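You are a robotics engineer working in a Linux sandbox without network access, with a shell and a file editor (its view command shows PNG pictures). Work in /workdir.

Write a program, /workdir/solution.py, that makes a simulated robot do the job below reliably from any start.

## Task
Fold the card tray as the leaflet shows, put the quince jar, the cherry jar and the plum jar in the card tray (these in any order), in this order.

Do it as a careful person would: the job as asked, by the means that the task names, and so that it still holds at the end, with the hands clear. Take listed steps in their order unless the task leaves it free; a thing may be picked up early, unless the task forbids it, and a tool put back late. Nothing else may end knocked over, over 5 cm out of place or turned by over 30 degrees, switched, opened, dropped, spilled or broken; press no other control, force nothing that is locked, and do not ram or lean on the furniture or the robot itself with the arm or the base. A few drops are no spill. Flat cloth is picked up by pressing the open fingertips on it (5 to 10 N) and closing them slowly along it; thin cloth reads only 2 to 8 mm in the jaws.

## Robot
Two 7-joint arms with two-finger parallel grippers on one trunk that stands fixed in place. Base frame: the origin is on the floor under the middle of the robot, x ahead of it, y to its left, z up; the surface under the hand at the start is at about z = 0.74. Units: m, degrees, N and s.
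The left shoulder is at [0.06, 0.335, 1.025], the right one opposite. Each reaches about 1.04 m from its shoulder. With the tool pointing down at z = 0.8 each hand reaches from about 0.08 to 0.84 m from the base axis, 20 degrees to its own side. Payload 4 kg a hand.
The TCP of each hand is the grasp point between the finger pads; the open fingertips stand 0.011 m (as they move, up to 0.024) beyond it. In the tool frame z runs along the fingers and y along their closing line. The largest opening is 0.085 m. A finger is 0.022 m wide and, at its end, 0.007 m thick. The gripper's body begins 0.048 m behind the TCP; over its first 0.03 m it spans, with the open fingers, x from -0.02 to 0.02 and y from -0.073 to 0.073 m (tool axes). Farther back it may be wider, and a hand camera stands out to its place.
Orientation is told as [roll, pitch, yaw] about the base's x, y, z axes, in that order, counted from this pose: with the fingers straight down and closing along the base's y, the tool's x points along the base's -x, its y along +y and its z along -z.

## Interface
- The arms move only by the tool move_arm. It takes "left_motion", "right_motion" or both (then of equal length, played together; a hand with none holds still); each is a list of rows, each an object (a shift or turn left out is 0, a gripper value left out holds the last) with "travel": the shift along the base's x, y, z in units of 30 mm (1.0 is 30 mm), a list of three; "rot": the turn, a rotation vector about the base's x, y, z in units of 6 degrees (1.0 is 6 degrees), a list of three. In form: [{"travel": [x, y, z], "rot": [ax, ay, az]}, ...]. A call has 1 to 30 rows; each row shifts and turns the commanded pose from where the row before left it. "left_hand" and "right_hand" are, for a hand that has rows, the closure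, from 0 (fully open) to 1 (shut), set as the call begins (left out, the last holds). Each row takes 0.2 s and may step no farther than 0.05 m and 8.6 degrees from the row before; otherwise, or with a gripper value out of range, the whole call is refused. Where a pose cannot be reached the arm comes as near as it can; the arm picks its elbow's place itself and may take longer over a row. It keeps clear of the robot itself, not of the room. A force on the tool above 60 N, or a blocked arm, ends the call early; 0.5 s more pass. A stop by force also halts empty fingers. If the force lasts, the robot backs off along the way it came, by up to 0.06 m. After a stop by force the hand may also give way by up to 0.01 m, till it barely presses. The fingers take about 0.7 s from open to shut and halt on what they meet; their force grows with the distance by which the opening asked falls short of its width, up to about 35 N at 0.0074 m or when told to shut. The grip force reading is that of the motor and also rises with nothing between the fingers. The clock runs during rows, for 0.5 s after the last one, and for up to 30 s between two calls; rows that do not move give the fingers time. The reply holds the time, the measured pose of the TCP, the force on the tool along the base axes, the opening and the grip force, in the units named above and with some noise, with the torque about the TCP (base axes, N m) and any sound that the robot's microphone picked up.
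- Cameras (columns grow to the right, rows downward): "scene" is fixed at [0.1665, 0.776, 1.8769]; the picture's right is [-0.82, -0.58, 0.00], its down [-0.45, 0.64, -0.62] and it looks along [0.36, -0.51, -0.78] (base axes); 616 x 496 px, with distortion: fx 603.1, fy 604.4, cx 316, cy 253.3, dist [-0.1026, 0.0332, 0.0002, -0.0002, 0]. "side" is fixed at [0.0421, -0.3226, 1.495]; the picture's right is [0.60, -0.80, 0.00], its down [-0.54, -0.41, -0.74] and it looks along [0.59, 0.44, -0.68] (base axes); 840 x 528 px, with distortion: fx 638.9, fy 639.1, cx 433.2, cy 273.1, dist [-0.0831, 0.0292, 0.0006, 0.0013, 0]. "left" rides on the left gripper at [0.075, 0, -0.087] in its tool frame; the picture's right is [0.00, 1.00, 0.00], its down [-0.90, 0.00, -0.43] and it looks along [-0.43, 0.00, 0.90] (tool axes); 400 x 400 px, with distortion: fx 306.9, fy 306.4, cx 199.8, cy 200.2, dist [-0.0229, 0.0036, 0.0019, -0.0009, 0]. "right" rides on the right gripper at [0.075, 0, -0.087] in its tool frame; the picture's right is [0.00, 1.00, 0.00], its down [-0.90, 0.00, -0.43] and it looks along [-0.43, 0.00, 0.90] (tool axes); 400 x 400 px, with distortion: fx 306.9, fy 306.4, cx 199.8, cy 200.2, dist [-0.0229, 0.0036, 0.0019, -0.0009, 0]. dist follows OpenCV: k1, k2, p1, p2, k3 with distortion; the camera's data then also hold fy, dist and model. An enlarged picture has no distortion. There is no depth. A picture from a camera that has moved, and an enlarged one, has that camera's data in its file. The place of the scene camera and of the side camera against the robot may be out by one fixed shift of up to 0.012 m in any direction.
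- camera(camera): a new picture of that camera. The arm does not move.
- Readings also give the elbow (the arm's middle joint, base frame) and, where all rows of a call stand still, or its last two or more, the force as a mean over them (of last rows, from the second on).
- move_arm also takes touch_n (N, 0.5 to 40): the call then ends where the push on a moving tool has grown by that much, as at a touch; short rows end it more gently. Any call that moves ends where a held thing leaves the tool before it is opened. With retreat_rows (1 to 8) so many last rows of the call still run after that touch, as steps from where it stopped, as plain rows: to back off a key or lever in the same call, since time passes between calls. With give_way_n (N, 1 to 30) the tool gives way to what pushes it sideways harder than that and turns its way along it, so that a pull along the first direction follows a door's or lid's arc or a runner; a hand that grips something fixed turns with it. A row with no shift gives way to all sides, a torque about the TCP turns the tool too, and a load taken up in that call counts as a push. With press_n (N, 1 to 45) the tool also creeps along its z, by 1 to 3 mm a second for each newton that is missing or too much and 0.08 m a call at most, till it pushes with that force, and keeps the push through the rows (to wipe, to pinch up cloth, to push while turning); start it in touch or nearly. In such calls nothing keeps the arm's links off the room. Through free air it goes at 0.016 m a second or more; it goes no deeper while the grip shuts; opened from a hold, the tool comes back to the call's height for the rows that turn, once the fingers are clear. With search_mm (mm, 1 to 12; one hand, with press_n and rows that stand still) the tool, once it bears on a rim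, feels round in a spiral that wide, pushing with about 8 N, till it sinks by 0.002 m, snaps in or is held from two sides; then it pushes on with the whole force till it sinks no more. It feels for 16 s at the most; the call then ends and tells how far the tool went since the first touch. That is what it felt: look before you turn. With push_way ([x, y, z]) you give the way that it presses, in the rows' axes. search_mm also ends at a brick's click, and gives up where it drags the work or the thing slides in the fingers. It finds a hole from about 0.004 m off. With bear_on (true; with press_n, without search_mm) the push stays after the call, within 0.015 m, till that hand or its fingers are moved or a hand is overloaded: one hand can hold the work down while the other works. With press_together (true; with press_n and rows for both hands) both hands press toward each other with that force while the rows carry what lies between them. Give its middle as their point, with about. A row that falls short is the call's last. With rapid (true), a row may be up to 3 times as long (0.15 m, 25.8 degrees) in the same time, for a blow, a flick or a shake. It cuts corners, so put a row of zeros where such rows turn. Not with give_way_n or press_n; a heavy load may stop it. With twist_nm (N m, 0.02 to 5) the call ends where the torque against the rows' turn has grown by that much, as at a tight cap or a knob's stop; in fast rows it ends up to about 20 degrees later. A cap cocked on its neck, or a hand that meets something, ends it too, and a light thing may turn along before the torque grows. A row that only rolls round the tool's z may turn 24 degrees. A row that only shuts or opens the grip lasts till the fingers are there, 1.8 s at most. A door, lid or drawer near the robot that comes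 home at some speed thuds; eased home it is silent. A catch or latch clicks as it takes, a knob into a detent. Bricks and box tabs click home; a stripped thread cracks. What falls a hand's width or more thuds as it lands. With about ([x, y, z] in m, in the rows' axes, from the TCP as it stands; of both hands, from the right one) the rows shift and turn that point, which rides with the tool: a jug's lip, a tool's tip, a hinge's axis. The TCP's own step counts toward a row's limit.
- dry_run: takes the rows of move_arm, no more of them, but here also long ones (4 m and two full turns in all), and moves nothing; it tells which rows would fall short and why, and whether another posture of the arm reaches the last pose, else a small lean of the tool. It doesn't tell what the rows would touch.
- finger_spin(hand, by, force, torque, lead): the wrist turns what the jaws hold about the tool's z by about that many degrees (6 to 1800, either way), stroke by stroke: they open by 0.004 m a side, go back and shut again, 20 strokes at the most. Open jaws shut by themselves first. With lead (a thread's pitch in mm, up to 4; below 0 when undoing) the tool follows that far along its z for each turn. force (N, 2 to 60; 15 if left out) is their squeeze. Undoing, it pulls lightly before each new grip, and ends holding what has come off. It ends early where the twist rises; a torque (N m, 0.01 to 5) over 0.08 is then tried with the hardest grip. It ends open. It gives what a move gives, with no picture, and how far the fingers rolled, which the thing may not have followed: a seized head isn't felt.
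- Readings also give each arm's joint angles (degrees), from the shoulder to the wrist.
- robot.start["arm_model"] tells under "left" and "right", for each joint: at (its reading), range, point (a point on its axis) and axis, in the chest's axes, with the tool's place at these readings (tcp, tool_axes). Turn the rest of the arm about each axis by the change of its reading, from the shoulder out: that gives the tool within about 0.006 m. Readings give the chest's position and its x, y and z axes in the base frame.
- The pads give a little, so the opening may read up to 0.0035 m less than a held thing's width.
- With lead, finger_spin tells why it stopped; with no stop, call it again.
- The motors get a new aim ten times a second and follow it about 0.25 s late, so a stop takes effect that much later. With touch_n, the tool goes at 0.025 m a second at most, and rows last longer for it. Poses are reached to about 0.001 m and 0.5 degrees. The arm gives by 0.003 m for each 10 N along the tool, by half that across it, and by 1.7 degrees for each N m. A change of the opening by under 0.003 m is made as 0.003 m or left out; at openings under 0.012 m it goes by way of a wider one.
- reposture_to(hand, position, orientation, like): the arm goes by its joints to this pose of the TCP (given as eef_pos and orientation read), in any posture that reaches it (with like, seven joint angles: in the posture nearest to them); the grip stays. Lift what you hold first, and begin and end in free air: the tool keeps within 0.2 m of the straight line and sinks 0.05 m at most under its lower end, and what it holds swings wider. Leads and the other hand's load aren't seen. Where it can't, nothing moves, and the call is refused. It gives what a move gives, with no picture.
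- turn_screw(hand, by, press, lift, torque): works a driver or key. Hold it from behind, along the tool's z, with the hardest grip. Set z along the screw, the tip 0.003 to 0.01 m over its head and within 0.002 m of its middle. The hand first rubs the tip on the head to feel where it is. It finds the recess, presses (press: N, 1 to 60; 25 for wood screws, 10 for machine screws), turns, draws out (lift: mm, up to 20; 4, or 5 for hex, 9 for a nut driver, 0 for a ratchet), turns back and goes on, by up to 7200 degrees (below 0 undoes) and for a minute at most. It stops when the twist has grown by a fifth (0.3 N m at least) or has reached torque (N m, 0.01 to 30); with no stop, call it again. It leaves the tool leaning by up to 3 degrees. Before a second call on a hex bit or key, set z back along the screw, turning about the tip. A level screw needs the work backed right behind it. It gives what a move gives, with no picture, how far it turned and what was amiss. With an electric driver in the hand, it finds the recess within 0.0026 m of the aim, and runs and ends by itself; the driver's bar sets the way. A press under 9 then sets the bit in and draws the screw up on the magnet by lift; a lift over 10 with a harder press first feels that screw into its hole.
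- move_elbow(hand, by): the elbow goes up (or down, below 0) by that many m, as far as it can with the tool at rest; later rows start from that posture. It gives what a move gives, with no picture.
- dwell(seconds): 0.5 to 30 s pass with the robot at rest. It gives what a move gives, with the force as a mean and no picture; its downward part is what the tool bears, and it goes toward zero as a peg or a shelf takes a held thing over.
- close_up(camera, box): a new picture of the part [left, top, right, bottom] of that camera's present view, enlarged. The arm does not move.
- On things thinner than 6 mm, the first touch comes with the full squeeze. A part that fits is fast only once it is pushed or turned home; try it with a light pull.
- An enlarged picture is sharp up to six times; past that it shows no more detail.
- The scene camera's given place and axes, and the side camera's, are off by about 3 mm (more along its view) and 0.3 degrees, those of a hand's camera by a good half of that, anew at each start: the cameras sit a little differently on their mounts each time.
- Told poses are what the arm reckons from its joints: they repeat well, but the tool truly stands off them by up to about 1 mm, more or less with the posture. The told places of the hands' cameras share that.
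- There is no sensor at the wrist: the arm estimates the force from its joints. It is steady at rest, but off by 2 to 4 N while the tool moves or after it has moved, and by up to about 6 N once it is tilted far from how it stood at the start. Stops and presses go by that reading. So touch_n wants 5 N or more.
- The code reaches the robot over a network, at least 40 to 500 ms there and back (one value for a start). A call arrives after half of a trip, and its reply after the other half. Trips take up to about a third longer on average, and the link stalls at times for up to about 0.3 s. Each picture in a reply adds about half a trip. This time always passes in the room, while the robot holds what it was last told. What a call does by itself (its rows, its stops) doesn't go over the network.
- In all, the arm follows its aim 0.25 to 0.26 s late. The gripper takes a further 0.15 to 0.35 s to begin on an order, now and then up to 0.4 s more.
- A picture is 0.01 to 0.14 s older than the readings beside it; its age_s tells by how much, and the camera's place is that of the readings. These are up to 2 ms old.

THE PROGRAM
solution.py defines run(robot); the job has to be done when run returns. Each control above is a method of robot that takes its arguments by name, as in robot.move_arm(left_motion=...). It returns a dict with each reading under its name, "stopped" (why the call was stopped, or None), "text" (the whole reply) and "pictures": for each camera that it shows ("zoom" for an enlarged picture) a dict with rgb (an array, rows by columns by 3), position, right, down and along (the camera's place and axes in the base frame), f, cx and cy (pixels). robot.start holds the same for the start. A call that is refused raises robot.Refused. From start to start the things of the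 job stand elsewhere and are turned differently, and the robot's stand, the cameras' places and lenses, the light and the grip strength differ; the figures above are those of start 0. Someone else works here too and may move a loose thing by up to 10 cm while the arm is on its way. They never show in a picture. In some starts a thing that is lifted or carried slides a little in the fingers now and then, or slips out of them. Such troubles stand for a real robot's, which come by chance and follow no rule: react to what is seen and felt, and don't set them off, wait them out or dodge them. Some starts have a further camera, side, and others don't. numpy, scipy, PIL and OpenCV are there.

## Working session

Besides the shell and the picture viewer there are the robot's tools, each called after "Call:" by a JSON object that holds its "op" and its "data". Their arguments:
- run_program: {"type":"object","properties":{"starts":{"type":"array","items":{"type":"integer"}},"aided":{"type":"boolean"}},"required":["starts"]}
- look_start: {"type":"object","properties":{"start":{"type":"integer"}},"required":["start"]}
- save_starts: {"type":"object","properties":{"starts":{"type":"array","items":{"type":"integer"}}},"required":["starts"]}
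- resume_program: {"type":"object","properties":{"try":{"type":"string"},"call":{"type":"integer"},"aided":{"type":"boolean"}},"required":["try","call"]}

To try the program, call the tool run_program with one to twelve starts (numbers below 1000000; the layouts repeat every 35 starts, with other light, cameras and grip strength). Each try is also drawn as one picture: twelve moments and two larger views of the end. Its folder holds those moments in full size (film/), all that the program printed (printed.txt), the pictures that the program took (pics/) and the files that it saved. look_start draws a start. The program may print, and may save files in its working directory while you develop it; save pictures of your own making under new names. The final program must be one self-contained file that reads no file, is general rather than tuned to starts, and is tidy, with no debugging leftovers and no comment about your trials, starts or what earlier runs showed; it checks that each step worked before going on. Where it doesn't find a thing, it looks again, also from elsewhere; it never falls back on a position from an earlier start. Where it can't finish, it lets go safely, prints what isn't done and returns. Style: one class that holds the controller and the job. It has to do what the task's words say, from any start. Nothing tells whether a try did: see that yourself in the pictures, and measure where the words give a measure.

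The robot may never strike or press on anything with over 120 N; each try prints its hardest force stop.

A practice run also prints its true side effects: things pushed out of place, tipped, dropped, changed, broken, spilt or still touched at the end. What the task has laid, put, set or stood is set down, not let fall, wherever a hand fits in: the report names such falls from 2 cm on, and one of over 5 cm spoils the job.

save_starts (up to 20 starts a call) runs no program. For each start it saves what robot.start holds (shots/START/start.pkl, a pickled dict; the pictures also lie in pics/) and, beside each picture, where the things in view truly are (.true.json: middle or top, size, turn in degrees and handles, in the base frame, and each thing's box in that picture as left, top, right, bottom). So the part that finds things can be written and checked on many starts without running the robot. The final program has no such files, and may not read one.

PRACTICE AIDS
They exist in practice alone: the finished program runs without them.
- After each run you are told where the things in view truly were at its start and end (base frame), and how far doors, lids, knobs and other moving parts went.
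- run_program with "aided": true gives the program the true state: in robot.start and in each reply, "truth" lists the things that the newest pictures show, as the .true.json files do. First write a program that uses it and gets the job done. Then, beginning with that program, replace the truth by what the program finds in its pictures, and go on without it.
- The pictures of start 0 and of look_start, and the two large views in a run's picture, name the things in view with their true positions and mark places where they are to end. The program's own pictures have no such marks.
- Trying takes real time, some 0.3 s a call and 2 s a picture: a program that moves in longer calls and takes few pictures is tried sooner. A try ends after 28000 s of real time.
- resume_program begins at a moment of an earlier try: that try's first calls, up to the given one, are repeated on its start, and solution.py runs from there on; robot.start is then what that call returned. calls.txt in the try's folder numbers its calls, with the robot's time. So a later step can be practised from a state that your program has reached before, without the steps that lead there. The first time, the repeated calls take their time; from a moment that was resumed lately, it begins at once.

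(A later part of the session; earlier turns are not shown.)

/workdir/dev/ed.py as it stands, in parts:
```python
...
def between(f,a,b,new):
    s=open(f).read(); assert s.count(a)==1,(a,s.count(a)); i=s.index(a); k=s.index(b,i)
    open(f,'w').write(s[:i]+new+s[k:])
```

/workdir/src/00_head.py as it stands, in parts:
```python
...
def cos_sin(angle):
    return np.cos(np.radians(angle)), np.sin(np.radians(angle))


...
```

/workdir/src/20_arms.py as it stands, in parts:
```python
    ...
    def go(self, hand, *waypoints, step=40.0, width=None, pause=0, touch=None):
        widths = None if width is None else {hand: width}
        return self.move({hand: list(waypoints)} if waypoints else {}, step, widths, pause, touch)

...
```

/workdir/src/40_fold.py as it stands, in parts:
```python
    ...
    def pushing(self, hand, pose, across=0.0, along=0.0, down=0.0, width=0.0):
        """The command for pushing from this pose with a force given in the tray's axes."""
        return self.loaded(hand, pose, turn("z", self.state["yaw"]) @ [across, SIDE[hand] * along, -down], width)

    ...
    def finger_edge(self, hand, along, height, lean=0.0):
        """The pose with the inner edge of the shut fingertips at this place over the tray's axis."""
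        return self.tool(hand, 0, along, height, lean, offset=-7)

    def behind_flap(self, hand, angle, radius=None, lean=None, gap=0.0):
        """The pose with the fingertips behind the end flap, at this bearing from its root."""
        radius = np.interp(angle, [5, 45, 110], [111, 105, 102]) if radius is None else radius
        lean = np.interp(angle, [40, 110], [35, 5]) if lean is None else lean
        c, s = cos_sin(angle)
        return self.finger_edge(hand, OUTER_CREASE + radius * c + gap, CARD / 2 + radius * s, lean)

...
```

```bash
cd /workdir; cat src/30_vision.py; cat dev/build.sh dev/full.py dev/ed.py
```

```text
    # ------------------------------------------------------------------ pictures

    def snap(self, hand):
        """A picture of the hand's camera, undistorted, with its colours as log ratios to the table's."""
        picture = self.listen(self.robot.camera(camera=hand))["pictures"][hand]
        lens = np.array([[picture["f"], 0, picture["cx"]], [0, picture.get("fy", picture["f"]), picture["cy"]], [0, 0, 1]])
        rgb = np.asarray(picture["rgb"], np.float32)
        maps = cv2.initUndistortRectifyMap(lens, np.array(picture.get("dist", np.zeros(5))), None, lens,
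                                           rgb.shape[1::-1], cv2.CV_32FC1)
        rgb = cv2.remap(rgb, *maps, cv2.INTER_LINEAR, borderMode=cv2.BORDER_REPLICATE)
        red, green, blue = np.moveaxis(np.log(cv2.GaussianBlur(rgb, (0, 0), 0.7) + 2), -1, 0)
        colour = np.dstack([green - red, blue - green, green])
        wood = (colour[..., 1] < -0.28) & (abs(colour[..., 0] + 0.1) < 0.2) & (green > 3.8)
        if wood.mean() > 0.03:
            self.table_colour[hand] = np.median(colour[wood], axis=0)
        colour -= self.table_colour.get(hand, [-0.12, -0.43, 5.0])
        greyness = ndimage.uniform_filter(colour[..., 1] - 0.3 * np.maximum(colour[..., 0], 0), 3)
        known = (greyness < 0.2) & (colour[..., 0] > -0.3)
        return {"hand": hand, "lens": lens, "colour": colour,
                "position": np.array(picture["position"]) * 1000 - TABLE_TOP,
                "axes": np.array([picture["right"], picture["down"], picture["along"]]),
                "card": np.clip((colour[..., 0] - 0.12) / 0.3, 0, 1).astype(np.float32),
                "known": ndimage.minimum_filter(known, 3).astype(np.float32)}

    def without_jars(self, view):
        """This view with nothing known behind the jars."""
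        known = view["known"].copy()
        for name, place in self.jars.items():
            rim = place + (JAR_RADIUS + (30 if name in self.fallen else 4)) * np.transpose(cos_sin(np.arange(0, 360, 30)))
            outline = self.project(view, np.array([[*point, height] for point in rim for height in (0, JAR_HEIGHT)]))
            cv2.fillConvexPoly(known, cv2.convexHull(np.clip(outline, -9999, 9999).astype(np.int32)), 0)
        return {**view, "known": known}

    @staticmethod
    def camera(view, state):
        """The camera's place and axes, corrected for how it sits on its mount."""
        mount = np.array([state["mount", view["hand"], index] for index in range(6)])
        axes = Rotation.from_rotvec(mount[3:], degrees=True).as_matrix() @ view["axes"]
        return view["position"] + mount[:3] @ view["axes"], axes

    def project(self, view, points):
        position, axes = self.camera(view, self.state)
        rays = (points - position) @ axes.T @ view["lens"].T
        return rays[..., :2] / np.maximum(rays[..., 2:], 1)

    def top_view(self, view, image, height=0.0, grid=MAP):
        """An image of this view, redrawn on a level grid of places at that height."""
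        pixels = self.project(view, np.dstack([grid, np.full(grid.shape[:2], height)]))
        return cv2.remap(image.astype(np.float32), pixels.astype(np.float32), None, cv2.INTER_LINEAR)

    @staticmethod
    def unhidden(view):
        """Where the hand's own shut fingers leave the picture free."""
        down, right = np.indices(view["card"].shape) / len(view["card"])
        return (down < 0.55) | ((down < 0.73) & (abs(right - 0.5) > 0.16))

    # ------------------------------------------------------------------ the model of the blank

    @staticmethod
    def blank_panels():
        """Each panel's flat outline, its cut edges, and its hinges from the outermost inward."""
        panels = []

        def add(outline, cuts, hinges, mirror):
            rim = np.array(outline, float)
            strips = []
            for index in cuts:
                start, end = rim[index], rim[(index + 1) % len(rim)]
                marks = np.linspace(start, end, int(np.linalg.norm(end - start) / 15) + 2)
                for a, b in zip(marks, marks[1:]):
                    strips.append([[*a, -1], [*b, -1], [*b, 1], [*a, 1]])
            slab = np.array([[*corner, face] for corner in rim for face in (-1, 1)])
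            thickness = [1, 1, CARD / 2]
            panels.append({"slab": slab * thickness, "strips": np.reshape(strips, (-1, 4, 3)) * thickness,
                           "low": rim.min(0), "high": rim.max(0), "hinges": hinges, "mirror": (*mirror, 1, 1)})

        def band(half, start, end, taper=0.0):
            return [(half, start), (half - taper, end), (taper - half, end), (-half, start)]

        add(band(WALL_CREASE, -OUTER_CREASE, OUTER_CREASE), [], [], (1, 1))
        for across in (NEAR, FAR):
            wall, edge = (0, WALL_CREASE, ("wall", across)), WALL_CREASE + WALL_HEIGHT
            add([(edge, -EAR_CREASE), (edge, EAR_CREASE), (WALL_CREASE, EAR_CREASE), (WALL_CREASE, -EAR_CREASE)],
                [0], [wall], (across, 1))
            for hand, side in SIDE.items():
                add(EAR_OUTLINE, range(4), [(1, EAR_CREASE, ("ear", hand, across)), wall], (across, side))
        for hand, side in SIDE.items():
            chain = [(1, INNER_CREASE, ("inner", hand)), (1, TOP_CREASE, ("top", hand)), (1, OUTER_CREASE, ("outer", hand))]
            add(band(67.5, OUTER_CREASE, TOP_CREASE), [0, 2], chain[2:], (1, side))
            add(band(63.7, TOP_CREASE, INNER_CREASE), [0, 2], chain[1:], (1, side))
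            add(band(63.7, INNER_CREASE, FLAP_END, 2.7), [0, 1, 2], chain, (1, side))
        return panels

    def place_panels(self, state):
        """For each panel the matrix that takes its flat coordinates to the table's."""
        floor = np.eye(4)
        floor[:3, :3], floor[:3, 3] = turn("z", state["yaw"]), (state["x"], state["y"], CARD / 2)
        matrices = []
        for panel in self.panels:
            matrix = np.eye(4)
            for axis, crease, name in panel["hinges"]:
                c, s = cos_sin(state[name])
                hinge = np.eye(4)
                hinge[axis, [axis, 2, 3]], hinge[2, [axis, 2, 3]] = (c, -s, crease * (1 - c)), (s, c, -crease * s)
                matrix = hinge @ matrix
            matrices.append(floor * panel["mirror"] @ matrix)
        return matrices

    def visible_strips(self, view, state):
        """For each panel, which pieces of its brown cut edges this view sees."""
        matrices = self.place_panels(state)
        inverses = np.linalg.inv(matrices)
        eyes = inverses @ np.r_[self.camera(view, state)[0], 1]
        low, high = (np.array([panel[key] for panel in self.panels])[:, None] for key in ("low", "high"))
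        shown = []
        for index, panel in enumerate(self.panels):
            middles, run = panel["strips"].mean(1), panel["strips"][:, 1] - panel["strips"][:, 0]
            facing = np.cross(eyes[index, :3] - middles, run)[:, 2] > 0
            points = np.c_[middles, np.ones(len(middles))] @ np.swapaxes(inverses @ matrices[index], 1, 2)
            sight = eyes[:, None] - points
            share = -points[..., 2:3] / (sight[..., 2:3] + 1e-9)
            hits = points[..., :2] + share * sight[..., :2]
            hidden = ((hits > low) & (hits < high) & (share > 0.003) & (share < 1)).all(-1)
            shown.append(facing & ~np.delete(hidden, index, 0).any(0))
        return shown

    def draw(self, view, state, shown, shrink):
        """How much of each pixel of the shrunk picture the card's green faces would cover."""
        position, axes = self.camera(view, state)
        size = np.array(view["card"].shape) // shrink
        canvas = np.zeros(size * 3, np.uint8)
        strips = []
        for panel, matrix, seen in zip(self.panels, self.place_panels(state), shown):
            points = np.vstack([panel["slab"], panel["strips"][seen].reshape(-1, 3)])
            rays = (points @ matrix[:3, :3].T + matrix[:3, 3] - position) @ axes.T @ view["lens"].T
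            pixels = (rays[:, :2] / np.maximum(rays[:, 2:], 20) + 0.5) * 3 / shrink - 0.5
            pixels = np.round(pixels * 16).astype(np.int32)
            cv2.fillConvexPoly(canvas, cv2.convexHull(pixels[:len(panel["slab"])]), 255, shift=4)
            strips.extend(pixels[len(panel["slab"]):].reshape(-1, 4, 2))
        for strip in strips:
            cv2.fillConvexPoly(canvas, strip, 0, shift=4)
        return cv2.resize(canvas, size[::-1], interpolation=cv2.INTER_AREA).astype(np.float32) / 255

    def mismatch(self, views, state, shrink, shown=None):
        """The blurred differences between model and pictures, as one vector."""
        parts = []
        for index, view in enumerate(views):
            if shrink not in view:
                view[shrink] = [cv2.resize(image, None, fx=1 / shrink, fy=1 / shrink, interpolation=cv2.INTER_AREA)
                                for image in (view["known"], view["known"] * view["card"])]
            known, card = view[shrink]
            drawn = self.draw(view, state, shown[index] if shown else self.visible_strips(view, state), shrink)
            parts.append(cv2.GaussianBlur(drawn * known - card, (0, 0), 1.3)[::2, ::2].ravel() * 2.5)
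        return np.concatenate(parts)

    def scan(self, views, name, values, shrink=2):
        """Set one number of the state to the best of these values; without evidence it stays."""
        values = np.r_[self.state[name], values]
        costs = np.array([np.sum(self.mismatch(views, {**self.state, name: value}, shrink) ** 2) for value in values])
        self.state[name] = values[np.argmin(costs + 0.2 * abs(values - values[0]))]

    def refine(self, views, spreads, shrinks=(4, 2, 1)):
        """Fit the named numbers of the state to the pictures, each held by its expected spread."""
        names = list(spreads)
        units = np.array([0.25 if name == "yaw" or (name[0] == "mount" and name[2] > 2) else 1.2 for name in names])
        weights = 1 / np.array([spreads[name] for name in names], float) ** 2
        expected = np.array([self.state[name] for name in names])
        values = expected.copy()

        def state_at(numbers):
            return {**self.state, **dict(zip(names, numbers))}

        for shrink in shrinks:
            steps = units * shrink
            for _ in range(8):
                shown = [self.visible_strips(view, state_at(values)) for view in views]
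                error = self.mismatch(views, state_at(values), shrink, shown)
                slopes = np.array([self.mismatch(views, state_at(values + change), shrink, shown) - error
                                   for change in np.diag(steps)]) / steps[:, None]
                change = -np.linalg.solve(slopes @ slopes.T + np.diag(weights), slopes @ error + weights * (values - expected))
                trials = [values + change * share for share in (0, 0.5, 1, 2, 4)]
                costs = [np.sum(self.mismatch(views, state_at(trial), shrink, shown) ** 2)
                         + weights @ (trial - expected) ** 2 for trial in trials]
                values, last = trials[np.argmin(costs)], values
                if np.max(abs(values - last) / steps) < 0.25:
                    break
        self.state = state_at(values)

    def misfit(self, views):
        """The area in which model and pictures clearly disagree, as a share of the model's.

        Green patches that lie apart from the model, like the print on the leaflet, don't count.
        """
        covered = wrong = 0.0
        for view in views:
            drawn = self.draw(view, self.state, self.visible_strips(view, self.state), 1)
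            joined = ndimage.binary_propagation(drawn > 0, mask=(drawn > 0) | (view["card"] * view["known"] > 0.6))
            differ = (abs(drawn - view["card"]) * view["known"] > 0.6) & joined & (ndimage.maximum_filter(drawn, 61) > 0)
            covered += (drawn * view["known"]).sum()
            wrong += ndimage.binary_opening(differ, np.ones((3, 3))).sum()
        return wrong / covered if covered > 3000 else 1.0

    def locate_blank(self, views):
        """Search the whole table for the blank, in the shape that it is known to have."""
        evidence = sum(self.top_view(view, (2 * view["card"] - 1) * view["known"]) for view in views)
        evidence = np.clip(evidence, -1, 1)[::3, ::3]
        best = -np.inf
        for yaw in range(-60, 61, 3):
            outline = np.zeros((101, 101), np.float32)
            for panel, matrix in zip(self.panels, self.place_panels({**self.state, "x": 0, "y": 0, "yaw": yaw})):
                corners = (panel["slab"] @ matrix[:3, :3].T + matrix[:3, 3])[:, 1::-1] / (3 * MAP_CELL) + 50
                cv2.fillConvexPoly(outline, cv2.convexHull(np.round(corners).astype(np.int32)), 1)
            score = cv2.filter2D(evidence, -1, outline, borderType=cv2.BORDER_CONSTANT)
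            if score.max() > best:
                best = score.max()
                x, y = MAP[::3, ::3][np.unravel_index(score.argmax(), score.shape)]
                found = {"x": x, "y": y, "yaw": float(yaw)}
        self.state.update(found)

    def free_creases(self):
        """The creases that no locked end holds square."""
        return [name for name in self.state if name[0] in CREASES
                and not (self.locked if name[0] == "wall" else name[1] in self.locked)]

    def likely_shapes(self):
        """The noted state, and the same with each bent but unlocked flap shut or sprung open."""
        shapes = [self.state]
        for hand in set(SIDE) - self.locked:
            if self.state["top", hand] + self.state["inner", hand] > 60:
                shapes += [{**self.state, ("outer", hand): outer, ("top", hand): top, ("inner", hand): inner}
                           for outer, top, inner in ROLLED_SHAPES]
        return shapes

    def fit_tray(self, views, changed=None):
        """Update the tray's place and creases; changed maps the creases just worked to their ranges.

        If the fit leaves a misfit, the other bent creases are searched too, and then the whole table.
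        Each time that even this fails, the best fit is allowed a little more misfit from then on.
        """
        views = [self.without_jars(view) for view in views]
        before = min(self.likely_shapes(), key=lambda state: np.sum(self.mismatch(views, state, 2) ** 2))
        bent = {name: (max(before[name] - 28, 0), before[name] + 28) for name in self.free_creases() if abs(before[name]) > 5}
        play = {("wall", wall): 2 for wall in (NEAR, FAR) if self.locked}
        changed, fits = changed or {}, []
        for ranges, lost in ((changed, False), ({**bent, **changed}, False), (changed, True), ({**bent, **changed}, True)):
            self.state = dict(before)
            place = {"x": 0.4, "y": 0.4, "yaw": 0.2} if self.holds and not lost else {"x": 20, "y": 20, "yaw": 5}
            if lost:
                self.locate_blank(views)
            for sweep in range(2):
                if sweep or lost:
                    self.refine(views, place, (4,))
                for name, (low, high) in ranges.items():
                    self.scan(views, name, np.arange(low, high + 1, 4.0))
            self.refine(views, {**place, **play, **dict.fromkeys(bent, 4), **dict.fromkeys(ranges, 12)})
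            fits.append((self.misfit(views), self.state))
            if min(misfit for misfit, _ in fits) < (0.004 if len(fits) == 1 else 0.01):
                break
        misfit, state = min(fits, key=lambda fit: fit[0])
        if misfit > self.allowed_misfit:
            self.state, self.allowed_misfit = before, min(self.allowed_misfit + 0.005, 0.05)
            return False
        self.state = state
        return True

    # ------------------------------------------------------------------ jars and table

    def spot_jar(self, name, views):
        """Where the round lid of this jar shows best, at the height of a standing jar."""
        reach = int(LID_RADIUS * 1.4 / MAP_CELL)
        radius = np.hypot(*np.mgrid[-reach:reach + 1, -reach:reach + 1]) * MAP_CELL
        disc = np.clip((LID_RADIUS - radius) / MAP_CELL + 0.5, 0, 1)
        ring = np.clip((LID_RADIUS * 1.35 - radius) / MAP_CELL, 0, 1) - disc
        kernel = (disc / disc.sum() - 0.6 * ring / ring.sum()).astype(np.float32)
        sightings = []
        for view in views:
            tinted = self.tinted(name, view)
            if tinted.sum() < 200:
                continue
            brightness = view["colour"][..., 2]
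            lid = tinted * np.clip((brightness - np.percentile(brightness[tinted], 75)) / 0.15 + 2, 0, 1)
            score = cv2.GaussianBlur(cv2.filter2D(self.top_view(view, lid, JAR_HEIGHT), -1, kernel), (0, 0), 1)
            if score.max() > 0.7:
                peak = np.maximum(score - (score.max() - 0.06), 0)
                sightings.append((score.max(), np.tensordot(peak, MAP, 2) / peak.sum()))
        return max(sightings, key=lambda sighting: sighting[0])[1] if sightings else None

    def lid_at(self, hand, place):
        """Whether a new picture shows a lid at this place; it may lie in the hand's shadow."""
        view = self.snap(hand)
        offsets = np.moveaxis(np.mgrid[-22:23:2, -22:23:2], 0, -1)
        tinted = (view["colour"][..., 0] < -0.12) | (view["colour"][..., 1] > 0.6)
        cover = self.top_view(view, tinted, JAR_HEIGHT, place + offsets)
        return cover[np.linalg.norm(offsets, axis=-1) < 22].mean() > 0.78

    @staticmethod
    def tinted(name, view):
        """The pixels that have this jar's colour."""
        green, blue = view["colour"][..., 0], view["colour"][..., 1]
        tests = {"quince": (green < -0.2) & (blue < 0.1), "cherry": (green < -0.45) & (blue >= 0.1) & (blue < 0.7),
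                 "plum": (green < 0.02) & (blue > 0.65)}
        return ndimage.binary_opening(tests[name], np.ones((5, 5)))

    def note_jars(self, views):
        """Note the places of the jars that these views show; returns their names."""
        found = {name: place for name in JARS if (place := self.spot_jar(name, views)) is not None}
        self.jars.update(found)
        self.fallen -= set(found)
        return set(found)

    def note_fallen(self, name, views):
        """Note roughly where the colour of a jar that shows no upright lid lies on the table."""
        evidence = sum(self.top_view(view, self.tinted(name, view), JAR_RADIUS) for view in views)
        evidence = ndimage.gaussian_filter(evidence * (self.bare & (self.clearance > 10)), 8)
        if evidence.max() < 0.15:
            return False
        self.jars[name] = MAP[np.unravel_index(evidence.argmax(), evidence.shape)]
        self.fallen.add(name)
        return True

    def match_fallen(self, view, place):
        """The best match for a lying jar near this place, as (score, bearing of its lid, its middle)."""
        offsets = np.moveaxis(np.mgrid[-90:91, -90:91], 0, -1)
        green, blue = view["colour"][..., 0], view["colour"][..., 1]
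        strength = self.top_view(view, np.hypot(green, blue) * (green < 0.08), 38, place + offsets)
        strength = np.minimum(strength / max(np.percentile(strength[40:-40, 40:-40], 96), 0.3), 1)
        matches = []
        for heading in range(0, 360, 4):
            along, across = np.moveaxis(self.in_frame(offsets[32:-32, 32:-32], np.array([0, 0, heading])), -1, 0)
            kernel = np.zeros(along.shape, np.float32)
            for weight, (low, high), (inner, outer) in LYING_PATTERN:
                band = (along > low) & (along < high) & (abs(across) >= inner) & (abs(across) < outer)
                kernel[band] += weight / band.sum()
            score = cv2.filter2D(strength, -1, kernel, borderType=cv2.BORDER_CONSTANT)[40:-40, 40:-40]
            matches.append((score.max(), heading, place + offsets[40:-40, 40:-40][np.unravel_index(score.argmax(), score.shape)]))
        return max(matches, key=lambda match: match[0])

    def map_table(self, views):
        """Find the table's front edge, its bare top, and how far each place is from tall things."""
        bare, seen = np.zeros((2, *MAP.shape[:2]), bool)
        edges = []
        for view in views:
            wood = (abs(view["colour"][..., 0]) < 0.14) & (view["colour"][..., 1] < 0.15)
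            wood = ndimage.binary_opening(self.top_view(view, ndimage.median_filter(wood, 3)) > 0.5, np.ones((5, 5)))
            free = self.top_view(view, self.unhidden(view)) > 0.99
            bare, seen = bare | wood, seen | free
            fronts = np.argmax(wood, axis=0)
            fronts = MAP[fronts[wood.any(0) & free[np.maximum(fronts - 4, 0), np.arange(len(fronts))]], 0, 0]
            fronts = fronts[fronts < view["position"][0] - 30]
            if len(fronts) > 50:
                edges.append(np.percentile(fronts, 25) - MAP_CELL)
        if len(edges) < 2:
            return False
        self.table_edge = np.median(edges)
        loose = self.on_blank(MAP, self.frame(), 15)
        for place in self.jars.values():
            loose |= np.linalg.norm(MAP - place, axis=-1) < 2 * JAR_RADIUS
        self.bare = bare | loose
        tall = seen & ~self.bare & (MAP[..., 0] > self.table_edge + 10)
        tall = ndimage.binary_opening(tall, np.ones((15, 15)))
        self.clearance = ndimage.distance_transform_edt(~tall) * MAP_CELL
        return True

    def room_at(self, places):
        """The distance from these places to the nearest tall thing or side of the table."""
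        cells = np.clip(np.round((places[..., :2] - MAP[0, 0]) / MAP_CELL), 0, np.array(MAP.shape[:2]) - 1).astype(int)
        return self.clearance[cells[..., 0], cells[..., 1]]

    def frame(self):
        return np.array([self.state["x"], self.state["y"], self.state["yaw"]])

    @staticmethod
    def in_frame(places, frame):
        """Places as distances (across, along) from the middle of a tray that lies so."""
        return (places - frame[:2]) @ turn("z", frame[2])[:2, :2]

    def on_blank(self, places, frame, margin):
        across, along = np.moveaxis(abs(self.in_frame(places, frame)) - margin, -1, 0)
        return ((across < WALL_CREASE + WALL_HEIGHT) & (along < TOP_CREASE)) | ((across < 68) & (along < FLAP_END))

    def upright(self, hand, x, y, height, yaw=0.0):
        """The shut hand pointing down at a place of the base frame; it leans only where its reach demands."""
        rotation = turn("z", SIDE[hand] * max(yaw, -5)) @ TOOL_DOWN
        lean = np.clip((12 - self.spare_reach(hand, *self.tip_at((x, y, height), rotation))) / 5, 0, 20)
        return self.tip_at((x, y, height + 12 * cos_sin(lean)[1]), turn("y", -lean) @ rotation)

    def overhead(self, hand, across, along, height, yaw=0.0):
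        """The shut hand in the air over this place of the tray, turned with it as far as the wrist allows."""
        x, y = turn("z", self.state["yaw"])[:2, :2] @ [across, SIDE[hand] * along] + self.frame()[:2]
        return self.upright(hand, x, y, height, yaw + SIDE[hand] * self.state["yaw"])

    def survey(self):
        """Look the table over from above until its edge, the blank and all jars are found."""
        rounds = [[(390, 170, 0), (590, 170, 90), (590, 410, 90)],
                  [(620, 300, 20), (600, 110, 0), (440, 450, 60)],
                  [(450, 280, 30), (470, 170, 90), (640, 520, 70)]]
        views = []
        unsure = dict.fromkeys(self.free_creases(), (0, 104)) if self.calibrated else {}
        self.take_posture()
        for stations in rounds:
            for x, y, yaw in stations:
                self.move({hand: [self.upright(hand, x, side * y, 320, yaw)] for hand, side in SIDE.items()},
                          widths=dict.fromkeys(SIDE, 0))
                views += [self.snap(hand) for hand in SIDE]
            missing = set(JARS) - self.note_jars(views)
            if self.bare is not None:
                missing = {name for name in missing if not self.note_fallen(name, views)}
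            if missing and stations is not rounds[-1]:
                continue
            self.jars = {name: place for name, place in self.jars.items() if name not in missing}
            if self.fit_tray(views, unsure) and (self.bare is not None or self.map_table(views)):
                self.lost = False
                return
        raise RuntimeError("the table's edge or the blank is not to be found")

    def calibrate(self):
        """Learn how the cameras sit on their mounts from views of the flat blank at two turns."""
        views = []
        for station in ((-90, 150, 270, 0), (0, 170, 200, 90), (-60, 150, 170, 20)):
            self.move({hand: [self.overhead(hand, *station)] for hand in SIDE}, widths=dict.fromkeys(SIDE, 0))
            views += [self.snap(hand) for hand in SIDE]
        if not self.fit_tray(views):
            raise RuntimeError("the blank is not where it was seen")
        spreads = {("mount", hand, index): 2.0 if index < 3 else 0.2 for hand in SIDE for index in range(6)}
        self.refine([self.without_jars(view) for view in views], {"x": 20, "y": 20, "yaw": 5, **spreads}, (2, 1))
        self.calibrated = True

    def look(self, hand, changed=None):
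        """Fit the tray to views of this hand's end of it, with further views if they don't match."""
        views = []
        self.rise(hand)
        for stations in (((0, 140, 220, 90), (-70, 180, 270, 0)), ((-30, 250, 310, 45), (-130, 140, 310, 0))):
            for station in stations:
                self.go(hand, self.overhead(hand, *station), width=0)
                views.append(self.snap(hand))
            standing = self.note_jars(views)
            if self.fit_tray(views, changed):
                if self.holds and np.any(abs(self.frame() - self.held_at) > [12, 12, 6]):
                    raise RuntimeError("the tray has moved from under the hand that holds it")
                self.settle(hand)
                if len(self.locked) < 2 and any(self.in_the_way(self.jars[name], -10) for name in standing):
                    raise RuntimeError("a jar has been moved into the way")
                return standing
        raise RuntimeError("the tray is not where it was, or not in the shape it should have")

#!/bin/bash
# build.sh [wrapper.py]  -> solution.py
cd /workdir; cat src/[0-9]*.py > solution.py
[ -n "$1" ] && cat dev/wrap.py dev/$1 >> solution.py
python3 -m py_compile solution.py
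def run(robot):
    DevJob(robot).run()
H,A,V,F,J,B=['/workdir/src/'+n for n in ('00_head.py','20_arms.py','30_vision.py','40_fold.py','50_jars.py','60_job.py')]
def sub(f,a,b,n=1):
    s=open(f).read(); assert s.count(a)==n,(f,a,s.count(a))
    open(f,'w').write(s.replace(a,b))
def between(f,a,b,new):
    s=open(f).read(); assert s.count(a)==1,(a,s.count(a)); i=s.index(a); k=s.index(b,i)
    open(f,'w').write(s[:i]+new+s[k:])
```

```bash
cd /workdir; python3 - <<'E'
import sys; sys.path.insert(0,'dev')
from ed import *
between(F,"        self.go(hand, self.behind_flap(hand, 88, 92, 10)","        self.state.update({(\"outer\", hand): 50.0","""        self.go(hand, self.behind_flap(hand, 88, 92, 10), self.behind_flap(hand, 86, 75.5, 5),
                self.behind_flap(hand, 93, 75.5, 0), step=6, pause=1)
        for angle in np.linspace(15, 62, 5):
            (c, s), force = cos_sin(angle), min(10, angle / 3.2)
            pose = self.finger_edge(hand, 122.2 - 14.5 * s, 63 + 14.5 * c)
            self.go(hand, self.pushing(hand, pose, 0, -force * c, force * s), step=3)
        for along, height, inward, down in ((112, 68, 5, 12), (111, 66.5, 4, 15), (111, 65, 3, 18), (111, 64.5, 1, 24)):
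            pose = self.pushing(hand, self.finger_edge(hand, along, height), 0, -inward, down)
            self.go(hand, pose, step=3, pause=15 * (down > 20))
        way_out = (111, 68), (115, 74), (135, 78), (175, 75), (190, 110)
        self.go(hand, *(self.finger_edge(hand, *place) for place in way_out), step=6)
""")
E
grep -n "def break_top_crease" -A18 src/40_fold.py; dev/build.sh full.py; cat dev/e38.py
```

```text
243:    def break_top_crease(self, hand):
244-        """Stand the flap up against the ears and bend its narrow top strip over them."""
245-        bearing = self.get_behind_flap(hand)
246-        self.go(hand, *(self.behind_flap(hand, angle) for angle in np.linspace(bearing, 90, 11)), step=15)
247-        self.go(hand, self.behind_flap(hand, 88, 92, 10), self.behind_flap(hand, 86, 75.5, 5),
248-                self.behind_flap(hand, 93, 75.5, 0), step=6, pause=1)
249-        for angle in np.linspace(15, 62, 5):
250-            (c, s), force = cos_sin(angle), min(10, angle / 3.2)
251-            pose = self.finger_edge(hand, 122.2 - 14.5 * s, 63 + 14.5 * c)
252-            self.go(hand, self.pushing(hand, pose, 0, -force * c, force * s), step=3)
253-        for along, height, inward, down in ((112, 68, 5, 12), (111, 66.5, 4, 15), (111, 65, 3, 18), (111, 64.5, 1, 24)):
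254-            pose = self.pushing(hand, self.finger_edge(hand, along, height), 0, -inward, down)
255-            self.go(hand, pose, step=3, pause=15 * (down > 20))
256-        way_out = (111, 68), (115, 74), (135, 78), (175, 75), (190, 110)
257-        self.go(hand, *(self.finger_edge(hand, *place) for place in way_out), step=6)
258-        self.state.update({("outer", hand): 50.0, ("top", hand): 55.0, ("inner", hand): 27.0})
259-        self.look(hand, {("outer", hand): (20, 80), ("inner", hand): (0, 80)})
260-
261-    def roll_end(self, hand):
import re,glob
for f in sorted(glob.glob('/workdir/runs/07[89]*/log.txt')+glob.glob('/workdir/runs/08*/log.txt')):
    L=[l for l in open(f) if 'break_top_crease' in l]
    o=f.split('/')[-2]
    for h in 'LR':
        M=[l for l in L if re.search(r'break_top_crease '+h,l) and 'LEFT' not in l]
        if len(M)<12: continue
        g=lambda l,k: re.search(k+r'=(-?\d+)',l).group(1) if re.search(k+r'=(-?\d+)',l) else '0'
        e=re.search(r'\|(-?\d+),(-?\d+),',M[2])
        o+=f"  {h} dy{e.group(2):>3} "+' '.join(f"{g(M[i],h+'T')}/{g(M[i],h+'I')}" for i in (3,5,7,8,9,10,11))
    print(o)
```

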